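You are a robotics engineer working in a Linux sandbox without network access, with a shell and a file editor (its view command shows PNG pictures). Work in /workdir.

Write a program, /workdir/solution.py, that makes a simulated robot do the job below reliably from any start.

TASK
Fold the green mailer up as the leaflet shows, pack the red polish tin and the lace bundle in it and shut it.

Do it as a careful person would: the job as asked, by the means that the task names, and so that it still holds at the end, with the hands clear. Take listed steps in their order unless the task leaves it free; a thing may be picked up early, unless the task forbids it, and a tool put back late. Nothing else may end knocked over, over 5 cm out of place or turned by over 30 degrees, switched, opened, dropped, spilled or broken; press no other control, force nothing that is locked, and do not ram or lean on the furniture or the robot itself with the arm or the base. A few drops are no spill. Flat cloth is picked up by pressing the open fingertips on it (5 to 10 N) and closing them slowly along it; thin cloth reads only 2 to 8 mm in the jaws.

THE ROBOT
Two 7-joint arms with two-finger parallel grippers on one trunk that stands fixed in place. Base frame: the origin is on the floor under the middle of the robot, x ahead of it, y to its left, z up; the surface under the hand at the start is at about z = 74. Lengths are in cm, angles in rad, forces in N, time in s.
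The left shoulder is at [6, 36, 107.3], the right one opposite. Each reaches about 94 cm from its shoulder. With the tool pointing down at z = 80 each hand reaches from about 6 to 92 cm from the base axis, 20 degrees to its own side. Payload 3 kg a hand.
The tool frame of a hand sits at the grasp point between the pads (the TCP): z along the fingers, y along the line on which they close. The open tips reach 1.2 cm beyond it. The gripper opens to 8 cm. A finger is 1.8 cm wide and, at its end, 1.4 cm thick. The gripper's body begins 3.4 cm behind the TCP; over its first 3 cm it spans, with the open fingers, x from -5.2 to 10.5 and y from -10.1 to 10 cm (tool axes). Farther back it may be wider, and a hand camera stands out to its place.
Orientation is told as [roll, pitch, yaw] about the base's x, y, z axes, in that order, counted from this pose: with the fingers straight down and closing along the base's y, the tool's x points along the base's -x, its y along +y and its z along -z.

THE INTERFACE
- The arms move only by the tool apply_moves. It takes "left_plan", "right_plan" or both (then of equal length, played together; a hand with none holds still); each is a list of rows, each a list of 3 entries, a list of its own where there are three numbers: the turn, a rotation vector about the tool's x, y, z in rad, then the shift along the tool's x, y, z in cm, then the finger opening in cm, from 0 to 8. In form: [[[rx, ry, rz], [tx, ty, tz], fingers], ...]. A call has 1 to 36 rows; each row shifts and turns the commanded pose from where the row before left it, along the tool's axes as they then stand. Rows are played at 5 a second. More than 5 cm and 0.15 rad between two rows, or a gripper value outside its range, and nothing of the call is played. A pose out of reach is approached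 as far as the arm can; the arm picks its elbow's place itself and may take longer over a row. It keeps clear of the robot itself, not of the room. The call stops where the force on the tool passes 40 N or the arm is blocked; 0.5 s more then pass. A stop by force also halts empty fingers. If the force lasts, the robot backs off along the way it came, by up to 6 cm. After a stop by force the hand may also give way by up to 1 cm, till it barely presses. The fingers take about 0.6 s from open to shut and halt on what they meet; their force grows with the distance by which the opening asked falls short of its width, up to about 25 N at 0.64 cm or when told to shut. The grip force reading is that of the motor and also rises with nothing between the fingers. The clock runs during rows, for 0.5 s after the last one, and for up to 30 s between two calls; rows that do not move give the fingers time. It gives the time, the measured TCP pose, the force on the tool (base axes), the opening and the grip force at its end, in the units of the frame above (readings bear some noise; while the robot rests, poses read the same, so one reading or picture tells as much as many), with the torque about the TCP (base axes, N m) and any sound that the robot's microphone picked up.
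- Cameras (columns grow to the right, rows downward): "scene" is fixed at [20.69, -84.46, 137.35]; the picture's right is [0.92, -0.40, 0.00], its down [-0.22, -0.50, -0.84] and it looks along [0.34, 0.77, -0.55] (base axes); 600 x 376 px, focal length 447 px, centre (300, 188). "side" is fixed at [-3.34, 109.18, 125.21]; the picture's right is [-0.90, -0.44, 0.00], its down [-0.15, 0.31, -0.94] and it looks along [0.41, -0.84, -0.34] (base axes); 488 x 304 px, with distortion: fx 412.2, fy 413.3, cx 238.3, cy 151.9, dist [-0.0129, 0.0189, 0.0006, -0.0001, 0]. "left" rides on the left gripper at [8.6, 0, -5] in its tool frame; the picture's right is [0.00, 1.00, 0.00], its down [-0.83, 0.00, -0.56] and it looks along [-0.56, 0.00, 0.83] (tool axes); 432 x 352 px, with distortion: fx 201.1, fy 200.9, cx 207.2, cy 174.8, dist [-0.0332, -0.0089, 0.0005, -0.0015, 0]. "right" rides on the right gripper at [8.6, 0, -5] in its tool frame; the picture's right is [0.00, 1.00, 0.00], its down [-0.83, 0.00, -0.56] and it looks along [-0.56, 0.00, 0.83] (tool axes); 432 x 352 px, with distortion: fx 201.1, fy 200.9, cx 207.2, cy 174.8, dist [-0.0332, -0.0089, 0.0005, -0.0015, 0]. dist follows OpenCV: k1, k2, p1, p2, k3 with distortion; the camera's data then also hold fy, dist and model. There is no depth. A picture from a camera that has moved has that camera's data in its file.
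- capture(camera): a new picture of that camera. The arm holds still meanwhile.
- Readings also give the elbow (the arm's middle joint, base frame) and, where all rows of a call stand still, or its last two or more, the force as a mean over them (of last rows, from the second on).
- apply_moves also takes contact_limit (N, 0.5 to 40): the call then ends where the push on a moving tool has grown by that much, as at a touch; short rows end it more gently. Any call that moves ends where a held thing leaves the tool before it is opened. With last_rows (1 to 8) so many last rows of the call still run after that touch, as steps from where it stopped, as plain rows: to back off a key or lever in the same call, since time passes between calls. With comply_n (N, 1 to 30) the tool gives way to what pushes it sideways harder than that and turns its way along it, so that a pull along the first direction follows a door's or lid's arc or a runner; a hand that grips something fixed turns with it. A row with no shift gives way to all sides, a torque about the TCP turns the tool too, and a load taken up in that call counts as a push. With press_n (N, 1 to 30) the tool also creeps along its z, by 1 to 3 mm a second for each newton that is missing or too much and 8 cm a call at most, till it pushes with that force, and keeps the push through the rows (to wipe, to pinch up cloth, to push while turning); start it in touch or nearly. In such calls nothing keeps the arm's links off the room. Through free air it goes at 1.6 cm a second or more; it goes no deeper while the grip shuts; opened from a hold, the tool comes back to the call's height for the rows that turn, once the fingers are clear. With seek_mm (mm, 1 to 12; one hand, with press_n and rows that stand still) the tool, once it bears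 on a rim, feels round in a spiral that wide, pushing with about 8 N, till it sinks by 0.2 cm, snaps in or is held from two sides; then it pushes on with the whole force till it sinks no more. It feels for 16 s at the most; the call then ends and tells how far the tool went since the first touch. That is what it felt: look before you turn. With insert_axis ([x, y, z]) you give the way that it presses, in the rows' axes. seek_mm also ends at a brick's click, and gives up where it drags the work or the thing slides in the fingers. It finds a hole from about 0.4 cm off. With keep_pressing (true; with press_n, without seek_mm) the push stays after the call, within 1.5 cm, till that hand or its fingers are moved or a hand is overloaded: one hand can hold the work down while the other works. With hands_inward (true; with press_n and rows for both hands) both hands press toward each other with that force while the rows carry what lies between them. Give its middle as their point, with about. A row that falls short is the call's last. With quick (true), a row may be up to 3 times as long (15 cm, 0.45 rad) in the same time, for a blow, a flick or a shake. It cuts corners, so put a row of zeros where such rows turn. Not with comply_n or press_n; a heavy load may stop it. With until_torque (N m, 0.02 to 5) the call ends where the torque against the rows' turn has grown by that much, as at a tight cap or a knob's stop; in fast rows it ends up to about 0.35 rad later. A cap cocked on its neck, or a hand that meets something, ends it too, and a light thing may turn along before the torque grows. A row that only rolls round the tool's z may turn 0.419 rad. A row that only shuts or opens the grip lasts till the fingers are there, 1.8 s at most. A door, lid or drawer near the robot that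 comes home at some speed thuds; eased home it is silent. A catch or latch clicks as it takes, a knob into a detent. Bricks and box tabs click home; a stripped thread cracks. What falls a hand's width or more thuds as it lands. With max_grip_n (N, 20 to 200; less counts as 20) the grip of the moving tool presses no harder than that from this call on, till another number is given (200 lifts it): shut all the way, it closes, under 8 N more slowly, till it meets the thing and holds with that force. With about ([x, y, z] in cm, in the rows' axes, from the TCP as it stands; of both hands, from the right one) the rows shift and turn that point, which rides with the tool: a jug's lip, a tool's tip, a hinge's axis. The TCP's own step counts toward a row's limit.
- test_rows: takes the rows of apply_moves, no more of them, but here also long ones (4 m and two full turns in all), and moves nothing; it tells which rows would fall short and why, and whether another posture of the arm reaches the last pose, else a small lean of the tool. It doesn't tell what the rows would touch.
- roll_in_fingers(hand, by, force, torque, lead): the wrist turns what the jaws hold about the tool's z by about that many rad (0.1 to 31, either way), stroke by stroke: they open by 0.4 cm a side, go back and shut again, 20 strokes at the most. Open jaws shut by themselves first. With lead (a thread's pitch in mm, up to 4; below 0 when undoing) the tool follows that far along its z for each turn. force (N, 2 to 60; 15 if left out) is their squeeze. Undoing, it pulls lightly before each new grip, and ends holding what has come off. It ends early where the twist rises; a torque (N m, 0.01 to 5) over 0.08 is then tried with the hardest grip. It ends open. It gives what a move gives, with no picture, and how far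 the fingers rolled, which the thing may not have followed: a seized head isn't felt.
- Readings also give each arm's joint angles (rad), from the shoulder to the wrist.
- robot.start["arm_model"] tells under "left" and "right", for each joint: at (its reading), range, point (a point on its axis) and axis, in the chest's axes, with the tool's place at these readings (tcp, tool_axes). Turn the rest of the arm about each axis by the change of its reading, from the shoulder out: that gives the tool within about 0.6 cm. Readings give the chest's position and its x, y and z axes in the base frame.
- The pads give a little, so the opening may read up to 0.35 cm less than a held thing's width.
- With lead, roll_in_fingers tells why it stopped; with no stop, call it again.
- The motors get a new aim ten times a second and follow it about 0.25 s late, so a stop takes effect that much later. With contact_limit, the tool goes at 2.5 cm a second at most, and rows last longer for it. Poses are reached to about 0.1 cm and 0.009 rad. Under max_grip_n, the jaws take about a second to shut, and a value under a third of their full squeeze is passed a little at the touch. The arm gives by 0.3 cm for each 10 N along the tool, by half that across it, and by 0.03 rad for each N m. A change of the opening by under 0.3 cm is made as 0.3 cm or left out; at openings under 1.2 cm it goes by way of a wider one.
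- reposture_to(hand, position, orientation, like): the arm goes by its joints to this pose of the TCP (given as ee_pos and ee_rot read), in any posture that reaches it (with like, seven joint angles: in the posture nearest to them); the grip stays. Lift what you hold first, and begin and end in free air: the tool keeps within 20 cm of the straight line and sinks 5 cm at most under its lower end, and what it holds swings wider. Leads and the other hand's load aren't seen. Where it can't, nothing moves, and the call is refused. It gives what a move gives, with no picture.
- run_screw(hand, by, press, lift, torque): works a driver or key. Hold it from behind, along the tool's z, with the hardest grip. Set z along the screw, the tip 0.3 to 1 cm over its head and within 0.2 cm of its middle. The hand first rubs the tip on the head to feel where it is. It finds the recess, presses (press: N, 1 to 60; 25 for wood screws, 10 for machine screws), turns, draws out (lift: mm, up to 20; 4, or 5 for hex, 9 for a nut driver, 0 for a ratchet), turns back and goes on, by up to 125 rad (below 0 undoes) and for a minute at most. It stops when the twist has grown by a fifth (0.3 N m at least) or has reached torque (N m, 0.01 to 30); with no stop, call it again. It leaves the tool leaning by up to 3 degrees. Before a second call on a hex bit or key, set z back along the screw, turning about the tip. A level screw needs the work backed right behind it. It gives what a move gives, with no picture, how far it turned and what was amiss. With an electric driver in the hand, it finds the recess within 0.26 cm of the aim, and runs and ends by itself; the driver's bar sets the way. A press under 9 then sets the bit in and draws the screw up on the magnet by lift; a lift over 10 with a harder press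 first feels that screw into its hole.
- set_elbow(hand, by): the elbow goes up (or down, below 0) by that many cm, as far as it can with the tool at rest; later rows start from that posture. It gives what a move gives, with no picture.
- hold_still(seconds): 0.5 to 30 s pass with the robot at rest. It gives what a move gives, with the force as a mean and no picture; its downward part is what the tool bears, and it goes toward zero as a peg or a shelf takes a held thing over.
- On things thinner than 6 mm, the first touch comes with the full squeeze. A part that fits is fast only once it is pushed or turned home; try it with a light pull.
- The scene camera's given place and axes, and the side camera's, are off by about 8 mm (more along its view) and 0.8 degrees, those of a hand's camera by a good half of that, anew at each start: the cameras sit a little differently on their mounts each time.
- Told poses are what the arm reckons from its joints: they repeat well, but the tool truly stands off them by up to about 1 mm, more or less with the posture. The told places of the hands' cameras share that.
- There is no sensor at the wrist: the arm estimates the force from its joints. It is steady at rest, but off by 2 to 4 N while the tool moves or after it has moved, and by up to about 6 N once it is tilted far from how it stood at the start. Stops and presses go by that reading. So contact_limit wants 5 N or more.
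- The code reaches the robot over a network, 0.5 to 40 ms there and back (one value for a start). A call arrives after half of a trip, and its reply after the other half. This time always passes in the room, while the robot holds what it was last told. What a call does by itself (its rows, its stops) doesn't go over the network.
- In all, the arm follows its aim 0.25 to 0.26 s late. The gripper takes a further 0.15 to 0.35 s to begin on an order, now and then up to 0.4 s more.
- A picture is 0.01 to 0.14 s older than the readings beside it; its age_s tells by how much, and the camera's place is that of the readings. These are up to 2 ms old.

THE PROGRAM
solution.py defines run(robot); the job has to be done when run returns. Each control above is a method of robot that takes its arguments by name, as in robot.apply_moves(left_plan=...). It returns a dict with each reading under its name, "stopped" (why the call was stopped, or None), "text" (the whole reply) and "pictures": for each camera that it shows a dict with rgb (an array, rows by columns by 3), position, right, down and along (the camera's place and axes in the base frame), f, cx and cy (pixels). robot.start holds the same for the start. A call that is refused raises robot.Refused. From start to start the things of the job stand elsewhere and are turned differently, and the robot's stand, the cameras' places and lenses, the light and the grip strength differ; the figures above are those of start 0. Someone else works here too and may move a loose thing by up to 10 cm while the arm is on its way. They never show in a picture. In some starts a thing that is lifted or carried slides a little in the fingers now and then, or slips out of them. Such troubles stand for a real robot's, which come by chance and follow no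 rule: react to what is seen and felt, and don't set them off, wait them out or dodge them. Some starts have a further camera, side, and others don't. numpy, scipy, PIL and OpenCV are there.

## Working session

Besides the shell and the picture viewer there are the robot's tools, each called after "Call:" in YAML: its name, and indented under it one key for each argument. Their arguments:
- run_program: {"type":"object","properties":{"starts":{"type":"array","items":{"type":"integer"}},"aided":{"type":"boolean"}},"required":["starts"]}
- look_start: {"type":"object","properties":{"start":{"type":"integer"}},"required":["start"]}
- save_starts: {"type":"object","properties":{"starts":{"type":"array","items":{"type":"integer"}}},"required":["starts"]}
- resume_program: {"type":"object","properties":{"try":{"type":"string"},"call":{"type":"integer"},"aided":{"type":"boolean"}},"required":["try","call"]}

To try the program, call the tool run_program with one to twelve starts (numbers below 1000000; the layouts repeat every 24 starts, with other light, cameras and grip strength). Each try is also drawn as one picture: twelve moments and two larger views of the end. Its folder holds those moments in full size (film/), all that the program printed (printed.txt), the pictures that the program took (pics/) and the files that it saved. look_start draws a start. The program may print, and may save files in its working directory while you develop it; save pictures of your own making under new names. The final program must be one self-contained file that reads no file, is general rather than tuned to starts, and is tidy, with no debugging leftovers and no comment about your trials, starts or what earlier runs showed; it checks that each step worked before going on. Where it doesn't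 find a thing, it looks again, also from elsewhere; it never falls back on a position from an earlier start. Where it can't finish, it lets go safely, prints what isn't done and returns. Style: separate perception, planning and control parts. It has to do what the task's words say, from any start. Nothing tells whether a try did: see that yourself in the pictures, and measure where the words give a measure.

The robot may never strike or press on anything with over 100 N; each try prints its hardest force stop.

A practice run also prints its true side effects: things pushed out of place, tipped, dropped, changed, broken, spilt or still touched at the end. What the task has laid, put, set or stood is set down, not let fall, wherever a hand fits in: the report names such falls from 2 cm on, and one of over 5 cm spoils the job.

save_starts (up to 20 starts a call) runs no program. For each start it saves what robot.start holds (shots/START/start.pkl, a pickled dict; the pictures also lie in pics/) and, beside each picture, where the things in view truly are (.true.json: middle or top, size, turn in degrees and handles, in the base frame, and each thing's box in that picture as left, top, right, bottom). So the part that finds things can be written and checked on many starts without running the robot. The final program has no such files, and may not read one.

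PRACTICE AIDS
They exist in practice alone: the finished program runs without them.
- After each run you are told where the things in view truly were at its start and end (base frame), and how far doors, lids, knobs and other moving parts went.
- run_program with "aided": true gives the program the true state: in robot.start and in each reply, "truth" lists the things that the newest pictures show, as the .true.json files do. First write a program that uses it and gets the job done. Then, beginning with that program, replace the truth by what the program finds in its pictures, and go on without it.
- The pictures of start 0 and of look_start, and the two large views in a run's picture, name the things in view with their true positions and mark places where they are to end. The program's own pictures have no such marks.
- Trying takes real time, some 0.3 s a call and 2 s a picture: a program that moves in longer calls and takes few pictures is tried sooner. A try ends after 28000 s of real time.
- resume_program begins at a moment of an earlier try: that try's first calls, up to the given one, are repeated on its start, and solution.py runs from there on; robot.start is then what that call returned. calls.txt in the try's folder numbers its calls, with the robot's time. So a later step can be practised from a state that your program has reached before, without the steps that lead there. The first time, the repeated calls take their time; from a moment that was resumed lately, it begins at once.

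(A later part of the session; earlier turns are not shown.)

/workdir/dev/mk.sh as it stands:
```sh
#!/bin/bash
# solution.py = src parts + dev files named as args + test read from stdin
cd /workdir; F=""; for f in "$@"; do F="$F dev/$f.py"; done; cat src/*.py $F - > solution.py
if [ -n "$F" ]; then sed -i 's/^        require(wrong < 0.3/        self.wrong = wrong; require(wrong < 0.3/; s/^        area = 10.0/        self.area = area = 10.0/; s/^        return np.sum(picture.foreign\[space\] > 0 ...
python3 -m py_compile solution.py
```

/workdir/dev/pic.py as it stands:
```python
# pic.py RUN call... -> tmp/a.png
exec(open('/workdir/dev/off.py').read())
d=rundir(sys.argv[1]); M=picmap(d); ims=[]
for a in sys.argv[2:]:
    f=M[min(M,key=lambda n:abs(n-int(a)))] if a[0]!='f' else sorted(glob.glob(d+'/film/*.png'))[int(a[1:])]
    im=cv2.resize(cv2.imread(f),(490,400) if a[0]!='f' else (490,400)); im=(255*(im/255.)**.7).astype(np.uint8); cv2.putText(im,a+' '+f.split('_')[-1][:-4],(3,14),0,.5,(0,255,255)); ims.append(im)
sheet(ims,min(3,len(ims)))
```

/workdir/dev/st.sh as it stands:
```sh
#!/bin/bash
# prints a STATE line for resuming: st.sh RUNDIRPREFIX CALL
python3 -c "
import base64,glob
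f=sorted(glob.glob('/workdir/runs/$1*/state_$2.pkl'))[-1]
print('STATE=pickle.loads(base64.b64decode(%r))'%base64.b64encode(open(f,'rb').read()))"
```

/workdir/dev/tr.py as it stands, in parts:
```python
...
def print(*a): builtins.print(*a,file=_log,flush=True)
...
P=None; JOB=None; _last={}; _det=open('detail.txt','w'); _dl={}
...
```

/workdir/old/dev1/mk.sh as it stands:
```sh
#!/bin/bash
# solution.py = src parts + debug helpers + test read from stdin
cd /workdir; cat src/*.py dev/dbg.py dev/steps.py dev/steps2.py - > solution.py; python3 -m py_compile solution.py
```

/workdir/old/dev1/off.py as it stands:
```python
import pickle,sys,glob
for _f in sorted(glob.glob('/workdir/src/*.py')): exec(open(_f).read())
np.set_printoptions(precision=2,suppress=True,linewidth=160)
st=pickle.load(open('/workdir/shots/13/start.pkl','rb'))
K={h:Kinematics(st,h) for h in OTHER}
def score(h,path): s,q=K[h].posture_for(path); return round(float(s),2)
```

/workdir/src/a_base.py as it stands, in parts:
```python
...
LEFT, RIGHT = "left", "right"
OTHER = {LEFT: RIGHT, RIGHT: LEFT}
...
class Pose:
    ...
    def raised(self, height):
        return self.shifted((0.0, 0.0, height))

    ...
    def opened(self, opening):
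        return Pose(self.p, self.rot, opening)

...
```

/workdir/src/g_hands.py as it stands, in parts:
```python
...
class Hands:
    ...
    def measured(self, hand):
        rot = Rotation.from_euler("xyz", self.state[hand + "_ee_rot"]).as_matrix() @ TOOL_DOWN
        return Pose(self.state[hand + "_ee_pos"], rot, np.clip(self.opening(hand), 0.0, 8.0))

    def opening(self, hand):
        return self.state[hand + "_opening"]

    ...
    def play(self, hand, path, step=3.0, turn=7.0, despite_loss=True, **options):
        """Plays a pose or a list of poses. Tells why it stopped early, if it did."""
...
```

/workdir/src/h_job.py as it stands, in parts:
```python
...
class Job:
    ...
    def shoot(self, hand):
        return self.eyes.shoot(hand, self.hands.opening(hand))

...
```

Call:
run_program:
  starts: [1000,1004]
  aided: true

```text
start 1000: the program ran to its end; ended at 246 s after 155 calls; force stops 0; side effects: wm box right inner is still touched; picture: runs/104_start1000/film.png
truly, at the start (base frame, cm): green mailer middle [44.8, 4.0, 74.1], turned -105.0 degrees; red polish tin middle [38.6, 31.1, 75.0], turned -117.0 degrees; green mailer inside top [45.2, 3.9, 74.3], turned -105.0 degrees; lace bundle middle [30.0, -27.6, 74.8], turned -136.0 degrees; leaflet middle [65.7, -38.3, 87.3], turned -72.0 degrees; green mailer right lid wing middle [58.9, -11.1, 74.1], turned to 0.0 degrees (shut 90.0, open 0.0); green mailer left inner wall middle [49.9, 23.3, 74.1], turned to 0.0 degrees (shut 90.0, open 0.0); green mailer left wall top middle [49.0, 20.0, 74.1], turned to 0.0 degrees (shut 90.0, open 0.0); green mailer right back ear middle [50.1, -9.8, 74.1], turned to 0.0 degrees (shut 90.0, open 0.0); green mailer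 left outer wall middle [48.1, 16.6, 74.1], turned to -0.0 degrees (shut 90.0, open 0.0); green mailer left front ear middle [39.5, 17.8, 74.1], turned to -0.0 degrees (shut 90.0, open 0.0); green mailer lid middle [61.7, -0.5, 74.1], turned to -0.0 degrees (shut 90.0, open 0.0); green mailer tuck flap middle [69.6, -2.6, 74.1], turned to -0.0 degrees (shut 90.0, open 0.0); green mailer left back ear middle [56.3, 13.4, 74.1], turned to 0.0 degrees (shut 90.0, open 0.0); green mailer right inner wall middle [39.7, -15.2, 74.1], turned to 0.0 degrees (shut 90.0, open 0.0); green mailer right wall top middle [40.6, -11.9, 74.1], turned to 0.0 degrees (shut 90.0, open 0.0)
truly, at the end (base frame, cm): green mailer middle [39.3, 3.6, 74.2], turned -73.0 degrees; red polish tin middle [40.0, 48.1, 75.0], turned -117.0 degrees; green mailer inside top [39.6, 3.8, 74.3], turned -73.0 degrees; lace bundle middle [39.7, -45.3, 74.8], turned -136.0 degrees; green mailer right inner wall middle [44.7, -14.0, 77.9], turned to 33.9 degrees (shut 90.0, open 0.0); green mailer right wall top middle [44.1, -12.0, 75.2], turned to 12.6 degrees (shut 90.0, open 0.0); green mailer right outer wall middle [43.1, -8.8, 74.6], turned to 8.3 degrees (shut 90.0, open 0.0); green mailer right back ear middle [50.6, -5.4, 75.8], turned to 0.5 degrees (shut 90.0, open 0.0); green mailer right front ear middle [34.5, -10.4, 74.4], turned to 1.4 degrees (shut 90.0, open 0.0); green mailer right lid wing middle [57.4, -2.3, 80.6], turned to 0.0 degrees (shut 90.0, open 0.0); green mailer back wall middle [47.2, 6.1, 75.9], turned to 33.0 degrees (shut 90.0, open 0.0); green mailer front wall middle [30.9, 1.1, 74.3], turned to 1.3 degrees (shut 90.0, open 0.0); green mailer lid middle [54.1, 8.2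, 80.6], turned to 0.7 degrees (shut 90.0, open 0.0); green mailer left lid wing middle [50.9, 18.8, 80.6], turned to 0.0 degrees (shut 90.0, open 0.0); green mailer left back ear middle [43.6, 17.5, 75.8], turned to 0.0 degrees (shut 90.0, open 0.0); green mailer tuck flap middle [60.7, 10.2, 85.2], turned to 1.4 degrees (shut 90.0, open 0.0)
truly, parts that move: green mailer right lid wing turns from 90 (shut) to 0 (open) degrees: 0 at the start, 0 to 0 on the way, 0 at the end; green mailer left inner wall turns from 90 (shut) to 0 (open) degrees: 0 at the start, 0 to 0 on the way, -0 at the end; green mailer left wall top turns from 90 (shut) to 0 (open) degrees: 0 at the start, 0 to 0 on the way, -0 at the end; green mailer right back ear turns from 90 (shut) to 0 (open) degrees: 0 at the start, 0 to 0.5 on the way, 0.5 at the end; green mailer left outer wall turns from 90 (shut) to 0 (open) degrees: -0 at the start, -0 to 0.1 on the way, 0 at the end; green mailer left front ear turns from 90 (shut) to 0 (open) degrees: -0 at the start, -0 to -0 on the way, 0 at the end; green mailer lid turns from 90 (shut) to 0 (open) degrees: -0 at the start, -0 to 10.5 on the way, 0.7 at the end; green mailer tuck flap turns from 90 (shut) to 0 (open) degrees: -0 at the start, -0 to 4.2 on the way, 1.4 at the end

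start 1004: the program ran to its end; ended at 176 s after 129 calls; force stops 0; side effects: wm laces on the floor; wm laces was dropped, not set down; lace bundle was let fall 111 cm into its place; picture: runs/104_start1004/film.png
truly, at the start (base frame, cm): green mailer middle [52.4, -9.2, 74.1], turned 29.0 degrees; red polish tin middle [65.8, 25.8, 75.0], turned -42.0 degrees; green mailer inside top [52.2, -8.8, 74.3], turned 29.0 degrees; lace bundle middle [55.7, -30.8, 74.8], turned 176.0 degrees; green mailer right lid wing middle [53.5, 11.4, 74.1], turned to 0.0 degrees (shut 90.0, open 0.0); green mailer right back ear middle [58.7, 4.2, 74.1], turned to 0.0 degrees (shut 90.0, open 0.0); green mailer left front ear middle [46.1, -22.6, 74.1], turned to -0.0 degrees (shut 90.0, open 0.0); green mailer right inner wall middle [69.8, 0.5, 74.1], turned to 0.0 degrees (shut 90.0, open 0.0); green mailer right wall top middle [66.8, -1.2, 74.1], turned to 0.0 degrees (shut 90.0, open 0.0); green mailer front wall middle [56.6, -16.9, 74.1], turned to 0.0 degrees (shut 90.0, open 0.0); green mailer right outer wall middle [63.7, -2.9, 74.1], turned to -0.0 degrees (shut 90.0, open 0.0); green mailer lid middle [43.9, 6.1, 74.1], turned to -0.0 degrees (shut 90.0, open 0.0); green mailer back wall middle [48.1, -1.5, 74.1], turned to -0.0 degrees (shut 90.0, open 0.0); green mailer tuck flap middle [39.9, 13.3, 74.1], turned to -0.0 degrees (shut 90.0, open 0.0); green mailer left outer wall middle [41.0, -15.5, 74.1], turned to -0.0 degrees (shut 90.0, open 0.0); green mailer left wall top middle [37.9, -17.2, 74.1], turned to -0.0 degrees (shut 90.0, open 0.0)
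truly, at the end (base frame, cm): green mailer middle [52.4, -9.2, 74.1], turned 29.0 degrees; red polish tin middle [65.8, 25.8, 75.0], turned -42.0 degrees; green mailer inside top [52.2, -8.8, 74.3], turned 29.0 degrees; lace bundle middle [14.1, -32.4, 0.8], turned -13.0 degrees; green mailer left front ear middle [46.1, -22.6, 74.1], turned to -0.0 degrees (shut 90.0, open 0.0); green mailer left inner wall middle [34.9, -18.8, 74.1], turned to -0.0 degrees (shut 90.0, open 0.0); green mailer left wall top middle [37.9, -17.2, 74.1], turned to -0.0 degrees (shut 90.0, open 0.0)
truly, parts that move: green mailer right lid wing turns from 90 (shut) to 0 (open) degrees: 0 at the start, 0 to 0 on the way, 0 at the end; green mailer right back ear turns from 90 (shut) to 0 (open) degrees: 0 at the start, 0 to 0 on the way, 0 at the end; green mailer left front ear turns from 90 (shut) to 0 (open) degrees: -0 at the start, -0 to -0 on the way, -0 at the end; green mailer right inner wall turns from 90 (shut) to 0 (open) degrees: 0 at the start, 0 to 0 on the way, 0 at the end; green mailer right wall top turns from 90 (shut) to 0 (open) degrees: 0 at the start, 0 to 0 on the way, 0 at the end; green mailer front wall turns from 90 (shut) to 0 (open) degrees: 0 at the start, 0 to 0 on the way, 0 at the end; green mailer right outer wall turns from 90 (shut) to 0 (open) degrees: -0 at the start, -0 to -0 on the way, -0 at the end; green mailer lid turns from 90 (shut) to 0 (open) degrees: -0 at the start, -0 to -0 on the way, -0 at the end
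```

```bash
cd /workdir && cat runs/104_start1000/log.txt | head -60; echo; cat runs/104_start1004/log.txt; sed -n '/pick/,$p' runs/104_start1004/detail.txt | head -50
```

```text
== 0 find the things t0 peak0
  cal True 12 [0.04 0.08] -0.1
  48 tin (38.6,31.1,-117) z1.0 err [-0.06  0.29] -0
  site [ 22.5 -69.5] [92.  69.5] (56.8,-39.9,14) (39.0,4.0,17) (36.0,-2.0,7) (45.0,13.0,32) (53.0,8.0,-3) (50.0,26.0,-3) (53.0,8.0,2) (53.0,29.0,-3)
== 48 break the back crease t54 peak4
  53 see 0.03,0.12,-0.1 w0.00  |  | (44.8,4.0,-15) 
  along 73 lace bundle False 0.47
  along 97 tin False 0.00
  112 see -0.14,0.10,-0.1 w0.00  |  | (44.8,4.0,-15)  L[0 2 0]/5.62 R[ 0  2 -1]/8.00
  118 see -0.15,0.12,-0.1 w0.00  |  | (44.8,4.0,-15)  L[-2  2 14]/5.62 R[ 0  3 -1]/8.00
  138 see 0.01,-0.10,0.1 w0.00  | riw=26 rwt=20 row=8 | (39.3,3.7,17)  R[-2 -1 -2]/0.29
  155 see 0.07,0.07,0.6 w0.00  | riw=34 rwt=13 bw=33 | (39.3,3.6,17)  R[1 0 0]/0.29
halt 155
end 155 t246 peak22

== 0 find the things t0 peak0
  cal True 12 [-0.09 -0.03] -0.1
  site [ 34.5 -72.5] [100.5  64.5] (84.8,-47.1,2) (45.0,7.0,32) (45.0,7.0,32) (45.0,7.0,32) (53.0,8.0,2) (53.0,8.0,7) (53.0,8.0,7) (53.0,8.0,7)
== 50 break the back crease t66 peak4
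  55 see -0.09,-0.12,-0.0 w0.01  |  | (52.4,-9.2,119) 
  67 lace (55.7,-30.8,176) z0.8 err [-0.34  0.05] 0
  along 75 lace bundle True 0.82
  along 78 lace bundle True 0.83
  along 81 lace bundle True 0.83
  along 84 lace bundle True 0.84
  along 87 lace bundle True 0.83
  along 90 lace bundle True 0.83
  93 lace (55.3,-35.6,176) z9.0 err None
  101 lace (56.6,-19.1,-180) z40.6 err None
  105 lace (53.1,-41.2,180) z32.5 err None
  108 lace (58.1,2.9,180) z32.5 err None
  111 lace (70.0,-37.1,180) z32.5 err None
  115 lace (37.4,-35.1,180) z39.0 err None
  119 lace (37.4,-35.1,180) z39.1 err None
  122 lace (37.4,-35.0,-180) z39.1 err None
   ~ 124 heard: thud, thud
  125 lace (14.1,-32.4,-13) z-73.2 err None
Trying to break the back crease: the lace bundle is nowhere to be seen.
Not done: break the back crease, raise the front wall, raise the back wall, fold the left ears in, lock the left wall, fold the right ears in, lock the right wall, pack the lace bundle, pack the tin, fold the tuck flap, fold the left wing, fold the right wing, shut the lid, press the lid home
end 129 t176 peak4
56 park:1424/pick  box0.1,0.1,0  
57 park:1424/fly  box0.1,0.1,-0  
58 reposture:1450/fly  box0.1,0.1,-0  
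59 fly:1445/pick  box0.1,0.1,0  
60 pick:1940/set_aside R*(-20.4,7.6,10.7)F[-1  3 -1]/5.99  box0.1,0.1,0  
62 pick:1940/set_aside R*(-20.3,7.9,4.8)F[-1  1  2]/5.99  box0.1,0.1,0  
64 pick:1940/set_aside R*(-20.1,7.9,4.7)F[-2  1  0]/5.99  box0.1,0.1,0  
66 pick:1940/set_aside R*(-20.1,7.9,1.7)F[-2  1  2]/5.99  box0.1,0.1,0  
68 pick:1946/set_aside R*(-20.1,8.0,1.7)F[-1  0  1]/2.30  box0.1,0.1,0  
69 carry:1961/set_aside R*(-20.1,8.1,4.7)F[-1  1 -2]/2.30  box0.1,0.1,0  
70 carry:1961/set_aside R*(-20.1,8.1,4.7)F[-1  1 -2]/2.30  box0.1,0.1,0  
71 carry:1961/set_aside R*(-24.5,10.9,4.7)F[1 2 0]/2.30  box0.1,0.1,0  
72 set_down:1969/set_aside R*(-24.5,10.9,1.8)F[0 1 0]/2.30  box0.1,0.1,0  
73 set_down:1973/set_aside R*(-24.5,10.9,1.8)F[0 1 0]/3.10  box0.1,0.1,0  
74 set_down:1975/set_aside R*(-24.5,10.9,4.9)F[-1  0 -3]/3.10  box0.1,0.1,0  
76 set_down:1978/set_aside R*(-24.5,10.9,1.8)F[1 2 2]/3.10  box0.1,0.1,0  
77 set_down:1975/set_aside R*(-24.5,10.9,4.9)F[ 0  0 -3]/3.10  box0.1,0.1,0  
79 set_down:1978/set_aside R*(-24.5,10.9,1.8)F[-1  0  1]/3.10  box0.1,0.1,0  
80 set_down:1975/set_aside R*(-24.5,10.9,4.9)F[-1  1  0]/3.10  box0.1,0.1,0  
82 set_down:1978/set_aside R*(-24.5,10.9,1.8)F[0 2 2]/3.10  box0.1,0.1,0  
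83 set_down:1975/set_aside R*(-24.5,10.9,4.9)F[ 2  1 -4]/3.10  box0.1,0.1,0  
85 set_down:1978/set_aside R*(-24.5,10.9,1.8)F[-1  2  2]/3.10  box0.1,0.1,0  
86 set_down:1975/set_aside R*(-24.5,11.0,4.9)F[-1  1 -3]/3.10  box0.1,0.1,0  
88 set_down:1978/set_aside R*(-24.5,10.9,1.8)F[-1  1  0]/3.10  box0.1,0.1,0  
89 set_down:1975/set_aside R*(-24.5,10.9,4.9)F[ 1  2 -2]/3.10  box0.1,0.1,0  
91 set_down:1978/set_aside R*(-24.5,10.9,1.8)F[-1  1  0]/3.10  box0.1,0.1,0  
92 set_down:1979/set_aside R*(-24.5,10.9,9.8)F[ 1  1 -2]/3.10  box0.1,0.1,0  
94 park:1424/release R(-24.5,10.9,9.8)F[ 1  1 -2]/3.10  box0.1,0.1,0  
95 release:1578/let_go R*(-24.5,11.0,14.2)F[ 0  2 -3]/3.80  box0.1,0.1,0  
96 rise:1416/park  box0.1,0.1,-0  
97 park:1424/release  box0.1,0.1,0  
98 park:1424/search  box0.1,0.1,0  
99 fly:1445/view  box0.1,0.1,0  
100 view:1528/views  box0.1,0.1,0  
102 park:1424/views  box0.1,0.1,-0  
103 fly:1445/view  box0.1,0.1,-0  
104 view:1528/views  box0.1,0.1,-0  
106 fly:1445/view  box0.1,0.1,0  
107 view:1528/views  box0.1,0.1,0  
109 fly:1445/view  box0.1,0.1,-0  
110 view:1528/views  box0.1,0.1,-0  
112 park:1424/search  box0.1,0.1,-0  
113 fly:1445/view  box0.1,0.1,-0  
114 view:1528/views  box0.1,0.1,-0  
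116 park:1424/views  box0.1,0.1,-0  
117 fly:1445/view  box0.1,0.1,-0  
118 view:1528/views  box0.1,0.1,-0  
120 fly:1445/view  box0.1,0.1,0  
121 view:1528/views  box0.1,0.1,0  
123 fly:1445/view  box0.1,0.1,-0  
```

```bash
cd /workdir && python3 dev/pic.py 104_start1004 65 67 75 90 93 101 105 111 && sed -n 120,130p runs/104_start1004/calls.txt; sed -n '/^11[0-9]/,$p' runs/104_start1004/detail.txt | tail -12
```

```text
120 166.6 s apply_moves
121 167.3 s apply_moves
122 167.3 s capture
123 170.5 s apply_moves
124 171.2 s apply_moves
125 171.2 s capture
126 173.4 s apply_moves
127 174.1 s apply_moves
128 174.9 s apply_moves
129 175.6 s apply_moves
114 view:1528/views  box0.1,0.1,-0  
116 park:1424/views  box0.1,0.1,-0  
117 fly:1445/view  box0.1,0.1,-0  
118 view:1528/views  box0.1,0.1,-0  
120 fly:1445/view  box0.1,0.1,0  
121 view:1528/views  box0.1,0.1,0  
123 fly:1445/view  box0.1,0.1,-0  
124 view:1528/views  box0.1,0.1,-0  
126 park:1424/release  box0.1,0.1,-0  
127 park:1424/release  box0.1,0.1,-0  
128 park:1424/release  box0.1,0.1,-0  
129 park:1424/release  box0.1,0.1,-0  
```

View /workdir/tmp/a.png

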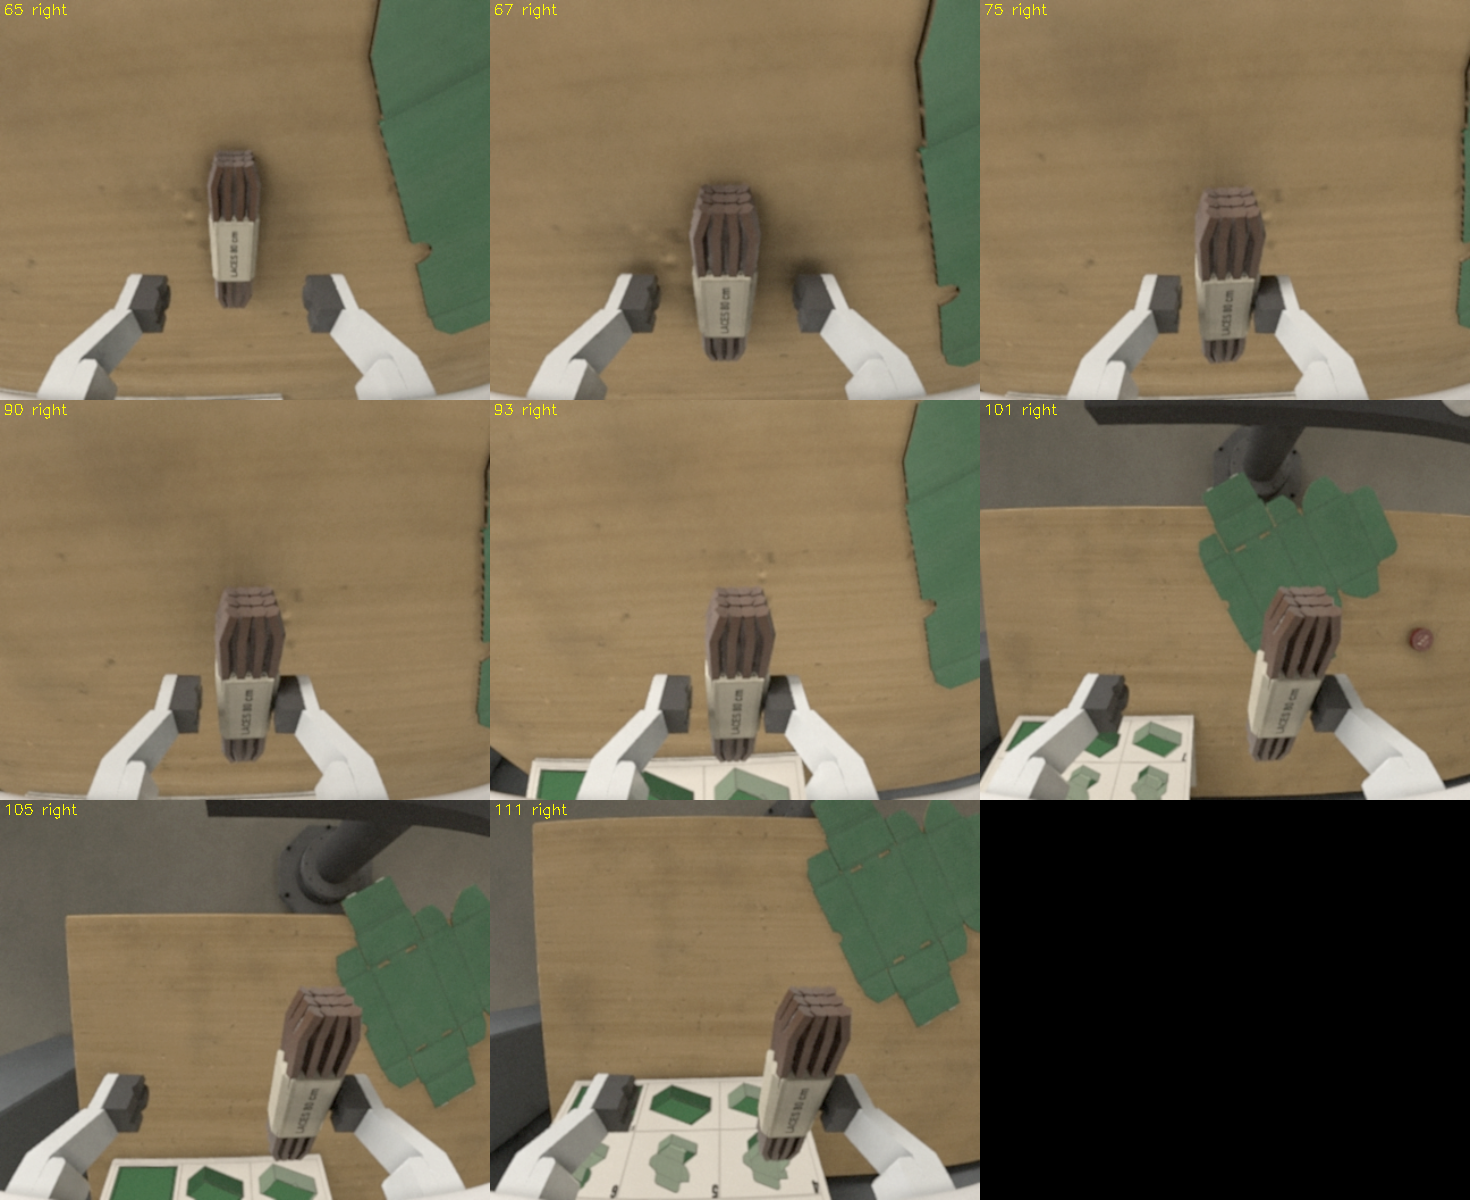

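```bash
cd /workdir && sed -n 68,78p runs/104_start1004/calls.txt; { dev/st.sh 104_start1004 50; cat <<'EOF'
def experiment(j):
    H=j.hands; H.aim={h:H.measured(h) for h in OTHER}; h=RIGHT
    def z(tag):
        j.shoot(h); t=P.fresh.get('lace bundle'); print(tag,'t%.1f'%P.t,t and np.round(t['centre'],2),t and t['yaw'],'tcp',H.measured(h).p,H.opening(h),H.state[h+'_ft_force'])
    free=H.aim[h].opened(3.1); z('start')
    for depth in (0.25,0.5):
        H.play(h,[free.raised(-depth)]*2,0.15); z('down %.2f'%depth)
        H.play(h,free.raised(1.2),0.5); z('up')
        H.play(h,free,0.5)
    H.play(h,[free.opened(0.0)]*4,max_grip_n=20.0); z('regrip')
    H.play(h,[free]*4,max_grip_n=200.0); z('open')
    H.play(h,free.raised(1.2),0.5); z('up')
    H.play(h,free,0.5)
EOF
} | dev/mk.sh tr
```

```text
68 96.2 s apply_moves
69 97.1 s apply_moves
70 97.8 s apply_moves
71 98.9 s apply_moves
72 101.1 s apply_moves
73 102.8 s apply_moves
74 104.1 s apply_moves
75 104.1 s capture
76 106.7 s apply_moves
77 108.0 s apply_moves
78 108.0 s capture
```

Call:
resume_program:
  try: "104_start1004"
  call: 73
  aided: true

```text
start 1004: the program ran to its end; ended at 116 s after 18 calls; force stops 0; side effects: none; picture: runs/105_start1004/film.png
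truly, at the start (base frame, cm): green mailer middle [52.4, -9.2, 74.1], turned 29.0 degrees; red polish tin middle [65.8, 25.8, 75.0], turned -42.0 degrees; green mailer inside top [52.2, -8.8, 74.3], turned 29.0 degrees; lace bundle middle [55.7, -30.8, 74.8], turned 176.0 degrees; green mailer right lid wing middle [53.5, 11.4, 74.1], turned to 0.0 degrees (shut 90.0, open 0.0); green mailer right back ear middle [58.7, 4.2, 74.1], turned to 0.0 degrees (shut 90.0, open 0.0); green mailer left front ear middle [46.1, -22.6, 74.1], turned to -0.0 degrees (shut 90.0, open 0.0); green mailer right inner wall middle [69.8, 0.5, 74.1], turned to 0.0 degrees (shut 90.0, open 0.0); green mailer right wall top middle [66.8, -1.2, 74.1], turned to 0.0 degrees (shut 90.0, open 0.0); green mailer front wall middle [56.6, -16.9, 74.1], turned to 0.0 degrees (shut 90.0, open 0.0); green mailer right outer wall middle [63.7, -2.9, 74.1], turned to -0.0 degrees (shut 90.0, open 0.0); green mailer lid middle [43.9, 6.1, 74.1], turned to -0.0 degrees (shut 90.0, open 0.0); green mailer back wall middle [48.1, -1.5, 74.1], turned to -0.0 degrees (shut 90.0, open 0.0); green mailer tuck flap middle [39.9, 13.3, 74.1], turned to -0.0 degrees (shut 90.0, open 0.0); green mailer left outer wall middle [41.0, -15.5, 74.1], turned to -0.0 degrees (shut 90.0, open 0.0); green mailer left wall top middle [37.9, -17.2, 74.1], turned to -0.0 degrees (shut 90.0, open 0.0)
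truly, at the end (base frame, cm): green mailer middle [52.4, -9.2, 74.1], turned 29.0 degrees; red polish tin middle [65.8, 25.8, 75.0], turned -42.0 degrees; green mailer inside top [52.2, -8.8, 74.3], turned 29.0 degrees; lace bundle middle [55.3, -36.0, 74.8], turned 177.0 degrees; green mailer left front ear middle [46.1, -22.6, 74.1], turned to -0.0 degrees (shut 90.0, open 0.0); green mailer front wall middle [56.6, -16.9, 74.1], turned to 0.0 degrees (shut 90.0, open 0.0); green mailer left outer wall middle [41.0, -15.5, 74.1], turned to -0.0 degrees (shut 90.0, open 0.0); green mailer left wall top middle [37.9, -17.2, 74.1], turned to -0.0 degrees (shut 90.0, open 0.0); green mailer left inner wall middle [34.9, -18.8, 74.1], turned to -0.0 degrees (shut 90.0, open 0.0); green mailer right front ear middle [67.1, -11.0, 74.1], turned to -0.0 degrees (shut 90.0, open 0.0); green mailer left back ear middle [37.7, -7.4, 74.1], turned to 0.0 degrees (shut 90.0, open 0.0); green mailer right outer wall middle [63.7, -2.9, 74.1], turned to -0.0 degrees (shut 90.0, open 0.0); green mailer back wall middle [48.1, -1.5, 74.1], turned to -0.0 degrees (shut 90.0, open 0.0); green mailer right wall top middle [66.8, -1.2, 74.1], turned to 0.0 degrees (shut 90.0, open 0.0); green mailer right inner wall middle [69.8, 0.5, 74.1], turned to 0.0 degrees (shut 90.0, open 0.0); green mailer right back ear middle [58.7, 4.2, 74.1], turned to 0.0 degrees (shut 90.0, open 0.0)
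truly, parts that move: green mailer right lid wing turns from 90 (shut) to 0 (open) degrees: 0 at the start, 0 to 0 on the way, 0 at the end; green mailer right back ear turns from 90 (shut) to 0 (open) degrees: 0 at the start, 0 to 0 on the way, 0 at the end; green mailer left front ear turns from 90 (shut) to 0 (open) degrees: -0 at the start, -0 to -0 on the way, -0 at the end; green mailer right inner wall turns from 90 (shut) to 0 (open) degrees: 0 at the start, 0 to 0 on the way, 0 at the end; green mailer right wall top turns from 90 (shut) to 0 (open) degrees: 0 at the start, 0 to 0 on the way, 0 at the end; green mailer front wall turns from 90 (shut) to 0 (open) degrees: 0 at the start, 0 to 0 on the way, 0 at the end; green mailer right outer wall turns from 90 (shut) to 0 (open) degrees: -0 at the start, -0 to -0 on the way, -0 at the end; green mailer lid turns from 90 (shut) to 0 (open) degrees: -0 at the start, -0 to -0 on the way, -0 at the end
```

```bash
cd /workdir && cat runs/105_start1004/log.txt; ls runs | sed -n '/^09[3-9]/p' | tr '\n' ' '; grep -h "along" runs/*/log.txt | awk '{print $3,$4,$5}' | sort | uniq -c
```

```text
start t102.8 [ 55.3 -35.6  75. ] 176.0 tcp [ 54.96 -35.91  75.82] 3.1 [-1.1, -0.2, -0.2]
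down 0.25 t103.9 [ 55.3 -35.7  74.9] 176.0 tcp [ 54.93 -35.93  75.69] 3.1 [-1.1, -1.0, 3.5]
up t105.1 [ 55.3 -35.6  76.2] 176.0 tcp [ 54.94 -35.92  76.99] 3.1 [-1.2, -0.1, -2.6]
down 0.50 t107.8 [ 55.3 -35.7  74.8] 176.0 tcp [ 54.94 -35.9   75.37] 3.1 [-0.6, 0.5, -0.8]
up t109.1 [ 55.3 -35.7  74.8] 176.0 tcp [ 54.91 -35.92  77.05] 3.1 [-0.6, 0.5, -2.5]
regrip t112.0 [ 55.3 -36.   74.9] 177.0 tcp [ 54.93 -35.93  75.83] 2.29 [0.3, -1.0, 1.3]
open t113.6 [ 55.3 -36.   74.8] 177.0 tcp [ 54.93 -35.93  75.83] 3.1 [0.4, -0.9, 1.3]
up t114.7 [ 55.3 -36.   74.8] 177.0 tcp [ 54.95 -35.93  76.95] 3.1 [-1.9, -3.2, -1.6]
end 68 t116 peak4
093_start100 093_start101 093_start102 093_start103 093_start104 093_start105 093_start106 093_start107 093_start108 093_start109 093_start98 093_start99 094_start102 095_start102 096_start102 097_start102 098_start102 099_start110 099_start111 099_start112 099_start113 099_start114 099_start115 099_start116 099_start117 099_start118 099_start119 099_start120 099_start121      45 lace bundle False
      7 lace bundle True
      1 pack the tin:
     23 tin False 0.00
      2 tin False 0.01
      3 tin False 0.02
      1 tin False 0.03
      2 tin False 0.04
      1 tin False 0.05
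      4 tin False 0.06
      3 tin False 0.07
      4 tin False 0.08
      2 tin False 0.11
      1 tin False 0.13
      1 tin False 0.20
      1 tin False 0.25
```

```bash
cd /workdir && { dev/st.sh 104_start1004 50; cat <<'EOF'
def experiment(j):
    H=j.hands; H.aim={h:H.measured(h) for h in OTHER}; h=RIGHT
    def z(tag):
        j.shoot(h); t=P.fresh.get('lace bundle'); print(tag,'t%.1f'%P.t,t and np.round(t['centre'],2),t and t['yaw'],t and t['tilt'],'tcp',H.measured(h).p,H.opening(h),H.state[h+'_ft_force'])
    free=H.aim[h].opened(3.1).raised(1.2); z('start')
    H.play(h,free,0.5); z('up')
    for i in range(2):
        H.play(h,[free.opened(0.0)]*4,max_grip_n=20.0); z('regrip')
        H.play(h,[free]*4,max_grip_n=200.0); z('open')
    for i in range(2):
        H.play(h,[free.raised(2.0),free]*2+[free],15.0,quick=True); z('flick')
    H.play(h,[free.opened(6.0),free]*2+[free],15.0); z('jaws')
EOF
} | dev/mk.sh tr
```

```text
(no output)
```

Call:
resume_program:
  try: "104_start1004"
  call: 73
  aided: true

```text
start 1004: the program ran to its end; ended at 117 s after 17 calls; force stops 0; side effects: wm laces is still touched; picture: runs/106_start1004/film.png
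truly, at the start (base frame, cm): green mailer middle [52.4, -9.2, 74.1], turned 29.0 degrees; red polish tin middle [65.8, 25.8, 75.0], turned -42.0 degrees; green mailer inside top [52.2, -8.8, 74.3], turned 29.0 degrees; lace bundle middle [55.7, -30.8, 74.8], turned 176.0 degrees; green mailer right lid wing middle [53.5, 11.4, 74.1], turned to 0.0 degrees (shut 90.0, open 0.0); green mailer right back ear middle [58.7, 4.2, 74.1], turned to 0.0 degrees (shut 90.0, open 0.0); green mailer left front ear middle [46.1, -22.6, 74.1], turned to -0.0 degrees (shut 90.0, open 0.0); green mailer right inner wall middle [69.8, 0.5, 74.1], turned to 0.0 degrees (shut 90.0, open 0.0); green mailer right wall top middle [66.8, -1.2, 74.1], turned to 0.0 degrees (shut 90.0, open 0.0); green mailer front wall middle [56.6, -16.9, 74.1], turned to 0.0 degrees (shut 90.0, open 0.0); green mailer right outer wall middle [63.7, -2.9, 74.1], turned to -0.0 degrees (shut 90.0, open 0.0); green mailer lid middle [43.9, 6.1, 74.1], turned to -0.0 degrees (shut 90.0, open 0.0); green mailer back wall middle [48.1, -1.5, 74.1], turned to -0.0 degrees (shut 90.0, open 0.0); green mailer tuck flap middle [39.9, 13.3, 74.1], turned to -0.0 degrees (shut 90.0, open 0.0); green mailer left outer wall middle [41.0, -15.5, 74.1], turned to -0.0 degrees (shut 90.0, open 0.0); green mailer left wall top middle [37.9, -17.2, 74.1], turned to -0.0 degrees (shut 90.0, open 0.0)
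truly, at the end (base frame, cm): green mailer middle [52.4, -9.2, 74.1], turned 29.0 degrees; red polish tin middle [65.8, 25.8, 75.0], turned -42.0 degrees; green mailer inside top [52.2, -8.8, 74.3], turned 29.0 degrees; lace bundle middle [55.3, -35.6, 76.2], turned 176.0 degrees; green mailer left front ear middle [46.1, -22.6, 74.1], turned to -0.0 degrees (shut 90.0, open 0.0); green mailer front wall middle [56.6, -16.9, 74.1], turned to 0.0 degrees (shut 90.0, open 0.0); green mailer left outer wall middle [41.0, -15.5, 74.1], turned to -0.0 degrees (shut 90.0, open 0.0); green mailer left wall top middle [37.9, -17.2, 74.1], turned to -0.0 degrees (shut 90.0, open 0.0); green mailer left inner wall middle [34.9, -18.8, 74.1], turned to -0.0 degrees (shut 90.0, open 0.0); green mailer right front ear middle [67.1, -11.0, 74.1], turned to -0.0 degrees (shut 90.0, open 0.0); green mailer left back ear middle [37.7, -7.4, 74.1], turned to 0.0 degrees (shut 90.0, open 0.0); green mailer right outer wall middle [63.7, -2.9, 74.1], turned to -0.0 degrees (shut 90.0, open 0.0); green mailer back wall middle [48.1, -1.5, 74.1], turned to -0.0 degrees (shut 90.0, open 0.0); green mailer right wall top middle [66.8, -1.2, 74.1], turned to 0.0 degrees (shut 90.0, open 0.0); green mailer right inner wall middle [69.8, 0.5, 74.1], turned to 0.0 degrees (shut 90.0, open 0.0); leaflet middle [94.2, -47.3, 87.3], turned -88.0 degrees
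truly, parts that move: green mailer right lid wing turns from 90 (shut) to 0 (open) degrees: 0 at the start, 0 to 0 on the way, 0 at the end; green mailer right back ear turns from 90 (shut) to 0 (open) degrees: 0 at the start, 0 to 0 on the way, 0 at the end; green mailer left front ear turns from 90 (shut) to 0 (open) degrees: -0 at the start, -0 to -0 on the way, -0 at the end; green mailer right inner wall turns from 90 (shut) to 0 (open) degrees: 0 at the start, 0 to 0 on the way, 0 at the end; green mailer right wall top turns from 90 (shut) to 0 (open) degrees: 0 at the start, 0 to 0 on the way, 0 at the end; green mailer front wall turns from 90 (shut) to 0 (open) degrees: 0 at the start, 0 to 0 on the way, 0 at the end; green mailer right outer wall turns from 90 (shut) to 0 (open) degrees: -0 at the start, -0 to -0 on the way, -0 at the end; green mailer lid turns from 90 (shut) to 0 (open) degrees: -0 at the start, -0 to -0 on the way, -0 at the end
```

```bash
cd /workdir && cat runs/106_start1004/log.txt; sed -n 1,200p src/a_base.py | sed -n '/^class Pose/,/^class Frame/p'; sed -n 1,45p src/a_base.py
```

```text
start t102.8 [ 55.3 -35.6  75. ] 176.0 3 tcp [ 54.96 -35.91  75.82] 3.1 [-1.1, -0.2, -0.2]
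up t104.0 [ 55.3 -35.7  76.3] 176.0 3 tcp [ 54.99 -35.95  77.03] 3.1 [-0.8, -2.2, -1.3]
regrip t105.5 [ 55.3 -36.   76.2] 176.0 3 tcp [ 54.98 -35.95  77.01] 2.32 [-0.4, -1.6, -0.8]
open t107.1 [ 55.3 -35.6  76.2] 176.0 4 tcp [ 54.98 -35.95  77.01] 3.13 [-0.4, -1.6, -1.0]
regrip t109.0 [ 55.3 -36.   76.2] 176.0 3 tcp [ 54.98 -35.95  77.  ] 2.34 [-0.4, -1.6, -0.9]
open t110.6 [ 55.3 -35.6  76.2] 176.0 3 tcp [ 54.98 -35.94  77.  ] 3.13 [-0.4, -1.7, -1.0]
flick t112.2 [ 55.3 -35.6  76.2] 176.0 3 tcp [ 54.94 -35.9   76.98] 3.13 [-1.0, -1.5, 1.1]
flick t113.7 [ 55.3 -35.6  76.2] 176.0 3 tcp [ 54.96 -35.9   76.98] 3.13 [-1.1, -0.7, 0.2]
jaws t116.9 [ 55.3 -35.6  76.2] 176.0 3 tcp [ 54.93 -35.92  77.  ] 3.13 [-1.0, -0.7, 0.1]
end 67 t117 peak3
class Pose:
    """Where a hand is to be: TCP position, tool axes and finger opening."""

    def __init__(self, position, rot, opening):
        self.p, self.rot, self.opening = np.array(position, float), rot, float(opening)

    def shifted(self, shift):
        return Pose(self.p + shift, self.rot, self.opening)

    def raised(self, height):
        return self.shifted((0.0, 0.0, height))

    def backed(self, distance):
        return self.shifted(-distance * self.rot[:, 2])

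    def opened(self, opening):
        return Pose(self.p, self.rot, opening)

    def hull(self):
        return HAND_HULL @ self.rot.T + self.p

    def touches(self, points):
        """Whether the hand meets any of these points on its way here along its fingers."""
        x, y, z = ((points - self.p) @ self.rot).T
        return any(np.any((x0 < x) & (x < x1) & (abs(y) < y1) & (z < z1)) for x0, x1, y1, z1 in HAND_PARTS)

    def over(self, height):
        """Raised until no part of the hand is lower than this height."""
        return self.raised(max(0.0, height - self.hull()[:, 2].min()))

    def blend(self, other, share):
        turn = turned(rotvec(self.rot.T @ other.rot) * share)
        return Pose(self.p + (other.p - self.p) * share, self.rot @ turn, other.opening)

    def steps_to(self, other, step, turn):
        angle = np.degrees(np.linalg.norm(rotvec(self.rot.T @ other.rot)))
        return int(max(1, np.ceil(max(np.linalg.norm(other.p - self.p) / step, angle / turn) - 1e-6)))


def dense(start, path, step, turn):
    """The poses from start along a path, no farther apart than step and turn."""
    poses = []
    for goal in path:
        count = start.steps_to(goal, step, turn)
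        poses += [start.blend(goal, (i + 1) / count) for i in range(count)]
        start = goal
    return poses


class Frame:
"""Fold a flat mailer blank into a box, pack a tin and a lace bundle in it and shut it.

Units are cm, N and degrees. The mailer's frame has its origin on the table under the middle of
the box's base, X toward the lid, Y to the left of X and Z up. A side is +1 (left) or -1 (right).

The parts: geometry, the mailer's shape, perception, planning (arms, folds, places) and control.
"""
import itertools
import math
import re

import cv2
import numpy as np
from scipy.spatial.transform import Rotation

LEFT, RIGHT = "left", "right"
OTHER = {LEFT: RIGHT, RIGHT: LEFT}
SIDE_OF = {LEFT: 1, RIGHT: -1}
HAND_ON = {1: LEFT, -1: RIGHT}
TIN, LACE = "tin", "lace bundle"
WIDTH, RADIUS = {TIN: 5.4, LACE: 2.4}, {TIN: 2.7, LACE: 5.1}
OFFSET = {TIN: 0.0, LACE: 3.0}      # how far from its middle a thing is gripped for packing

TABLE = 74.0
OVERHEAD = TABLE + 27.8             # nothing on the table reaches this height
CARRIED = 3.0                       # how high the loose things are carried over the table
PARK = {LEFT: (46.0, 42.0, 110.0), RIGHT: (45.0, -38.0, 112.0)}
TOOL_DOWN = np.diag([-1.0, 1.0, -1.0])
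TIP = 1.2                           # the finger tips lie this far beyond the TCP
WRIST = 16.0                        # and the wrist this far behind it
FINGER = 1.4                        # thickness of a finger at its tip
CAMERA = np.array([8.6, 0.0, -5.0])  # place of a hand's camera in tool axes
CAMERA_AXES = np.array([(0.0, -0.827, -0.562), (1.0, 0.0, 0.0), (0.0, -0.562, 0.827)])
HAND_HULL = np.array([(x, y, z) for xs, ys, zs in (
    ((-0.9, 0.9), (-5.4, 5.4), (TIP,)), ((-2.2, 2.2), (-10.2, 0.0, 10.2), (-3.4,)),
    ((-3.2, 3.2), (-10.2, 10.2), (-10.5,)), ((-5.2, 10.5), (-1.6, 1.6), (-3.8, -7.8)),
    ((0.0,), (-9.5, 9.5), (-14.0,)), ((-5.5, 5.5), (-5.5, 5.5), (-19.0, -28.0)))
    for x in xs for y in ys for z in zs])
# fingers, their rail, camera and wrist with a margin: least and greatest x, greatest y and z in tool axes
HAND_PARTS = ((-1.6, 1.6, 6.3, TIP), (-3.7, 3.7, 10.7, -2.9), (-5.8, 11.0, 2.6, -3.1), (-6.0, 6.0, 6.0, -10.0))


class Failure(Exception):
    """A step could not be done."""
```

```bash
cd /workdir && python3 dev/pic.py 103_start1000 59 61 63 69 73 76 80 82 84; sed -n 80,100p runs/103_start1000/calls.txt | tr '\n' ';'; sed -n '/pick/,$p' runs/104_start1000/detail.txt | head -16
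```

```text
80 125.4 s capture;81 127.2 s apply_moves;82 127.2 s capture;83 127.9 s apply_moves;84 129.5 s apply_moves;85 130.2 s apply_moves;86 132.5 s apply_moves;87 133.2 s apply_moves;88 133.2 s capture;89 135.8 s apply_moves;90 138.4 s apply_moves;91 139.2 s apply_moves;92 139.2 s capture;93 142.5 s apply_moves;94 143.2 s apply_moves;95 143.3 s capture;96 144.2 s apply_moves;97 147.9 s apply_moves;98 149.3 s apply_moves;99 149.3 s capture;100 151.0 s apply_moves;54 park:1424/pick  box-0.0,-0.1,-0  
55 park:1424/fly  box-0.0,-0.1,-0  
56 reposture:1450/fly  box-0.0,-0.1,-0  
57 fly:1445/pick R*(-6.1,-34.4,12.5)F[2 0 0]/6.00  box-0.0,-0.1,0  
58 pick:1940/set_aside R*(-6.1,-34.3,11.1)F[1 2 0]/6.00  box-0.0,-0.1,0  
60 pick:1940/set_aside R*(-6.1,-34.2,5.1)F[0 1 1]/6.00  box-0.0,-0.1,0  
62 pick:1940/set_aside R*(-6.0,-34.0,5.1)F[0 0 0]/6.00  box-0.0,-0.1,0  
64 pick:1940/set_aside R*(-6.1,-34.1,2.1)F[-1  1 -1]/6.00  box-0.0,-0.1,0  
66 pick:1946/set_aside R*(-6.1,-34.2,2.1)F[ 0  1 -1]/2.30  box-0.0,-0.1,0  
67 carry:1961/set_aside R*(-6.1,-34.2,5.1)F[ 0  0 -2]/2.30  box-0.0,-0.1,0  
68 carry:1961/set_aside R*(-6.1,-34.1,5.1)F[ 0  0 -2]/2.30  box-0.0,-0.1,0  
69 carry:1961/set_aside R*(7.8,-48.8,5.1)F[ 0  2 -2]/2.30  box-0.0,-0.1,0  
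70 set_down:1969/set_aside R*(7.9,-48.7,2.1)F[ 1  1 -2]/2.30  box-0.0,-0.1,0  
71 set_down:1973/set_aside R*(7.9,-48.8,2.0)F[ 1  0 -2]/3.10  box-0.0,-0.1,0  
72 set_down:1975/set_aside R*(7.8,-48.8,5.2)F[-1  2 -2]/3.10  box-0.0,-0.1,0  
74 set_down:1979/set_aside R*(7.8,-48.7,10.1)F[ 1  0 -2]/3.10  box-0.0,-0.1,0  
```

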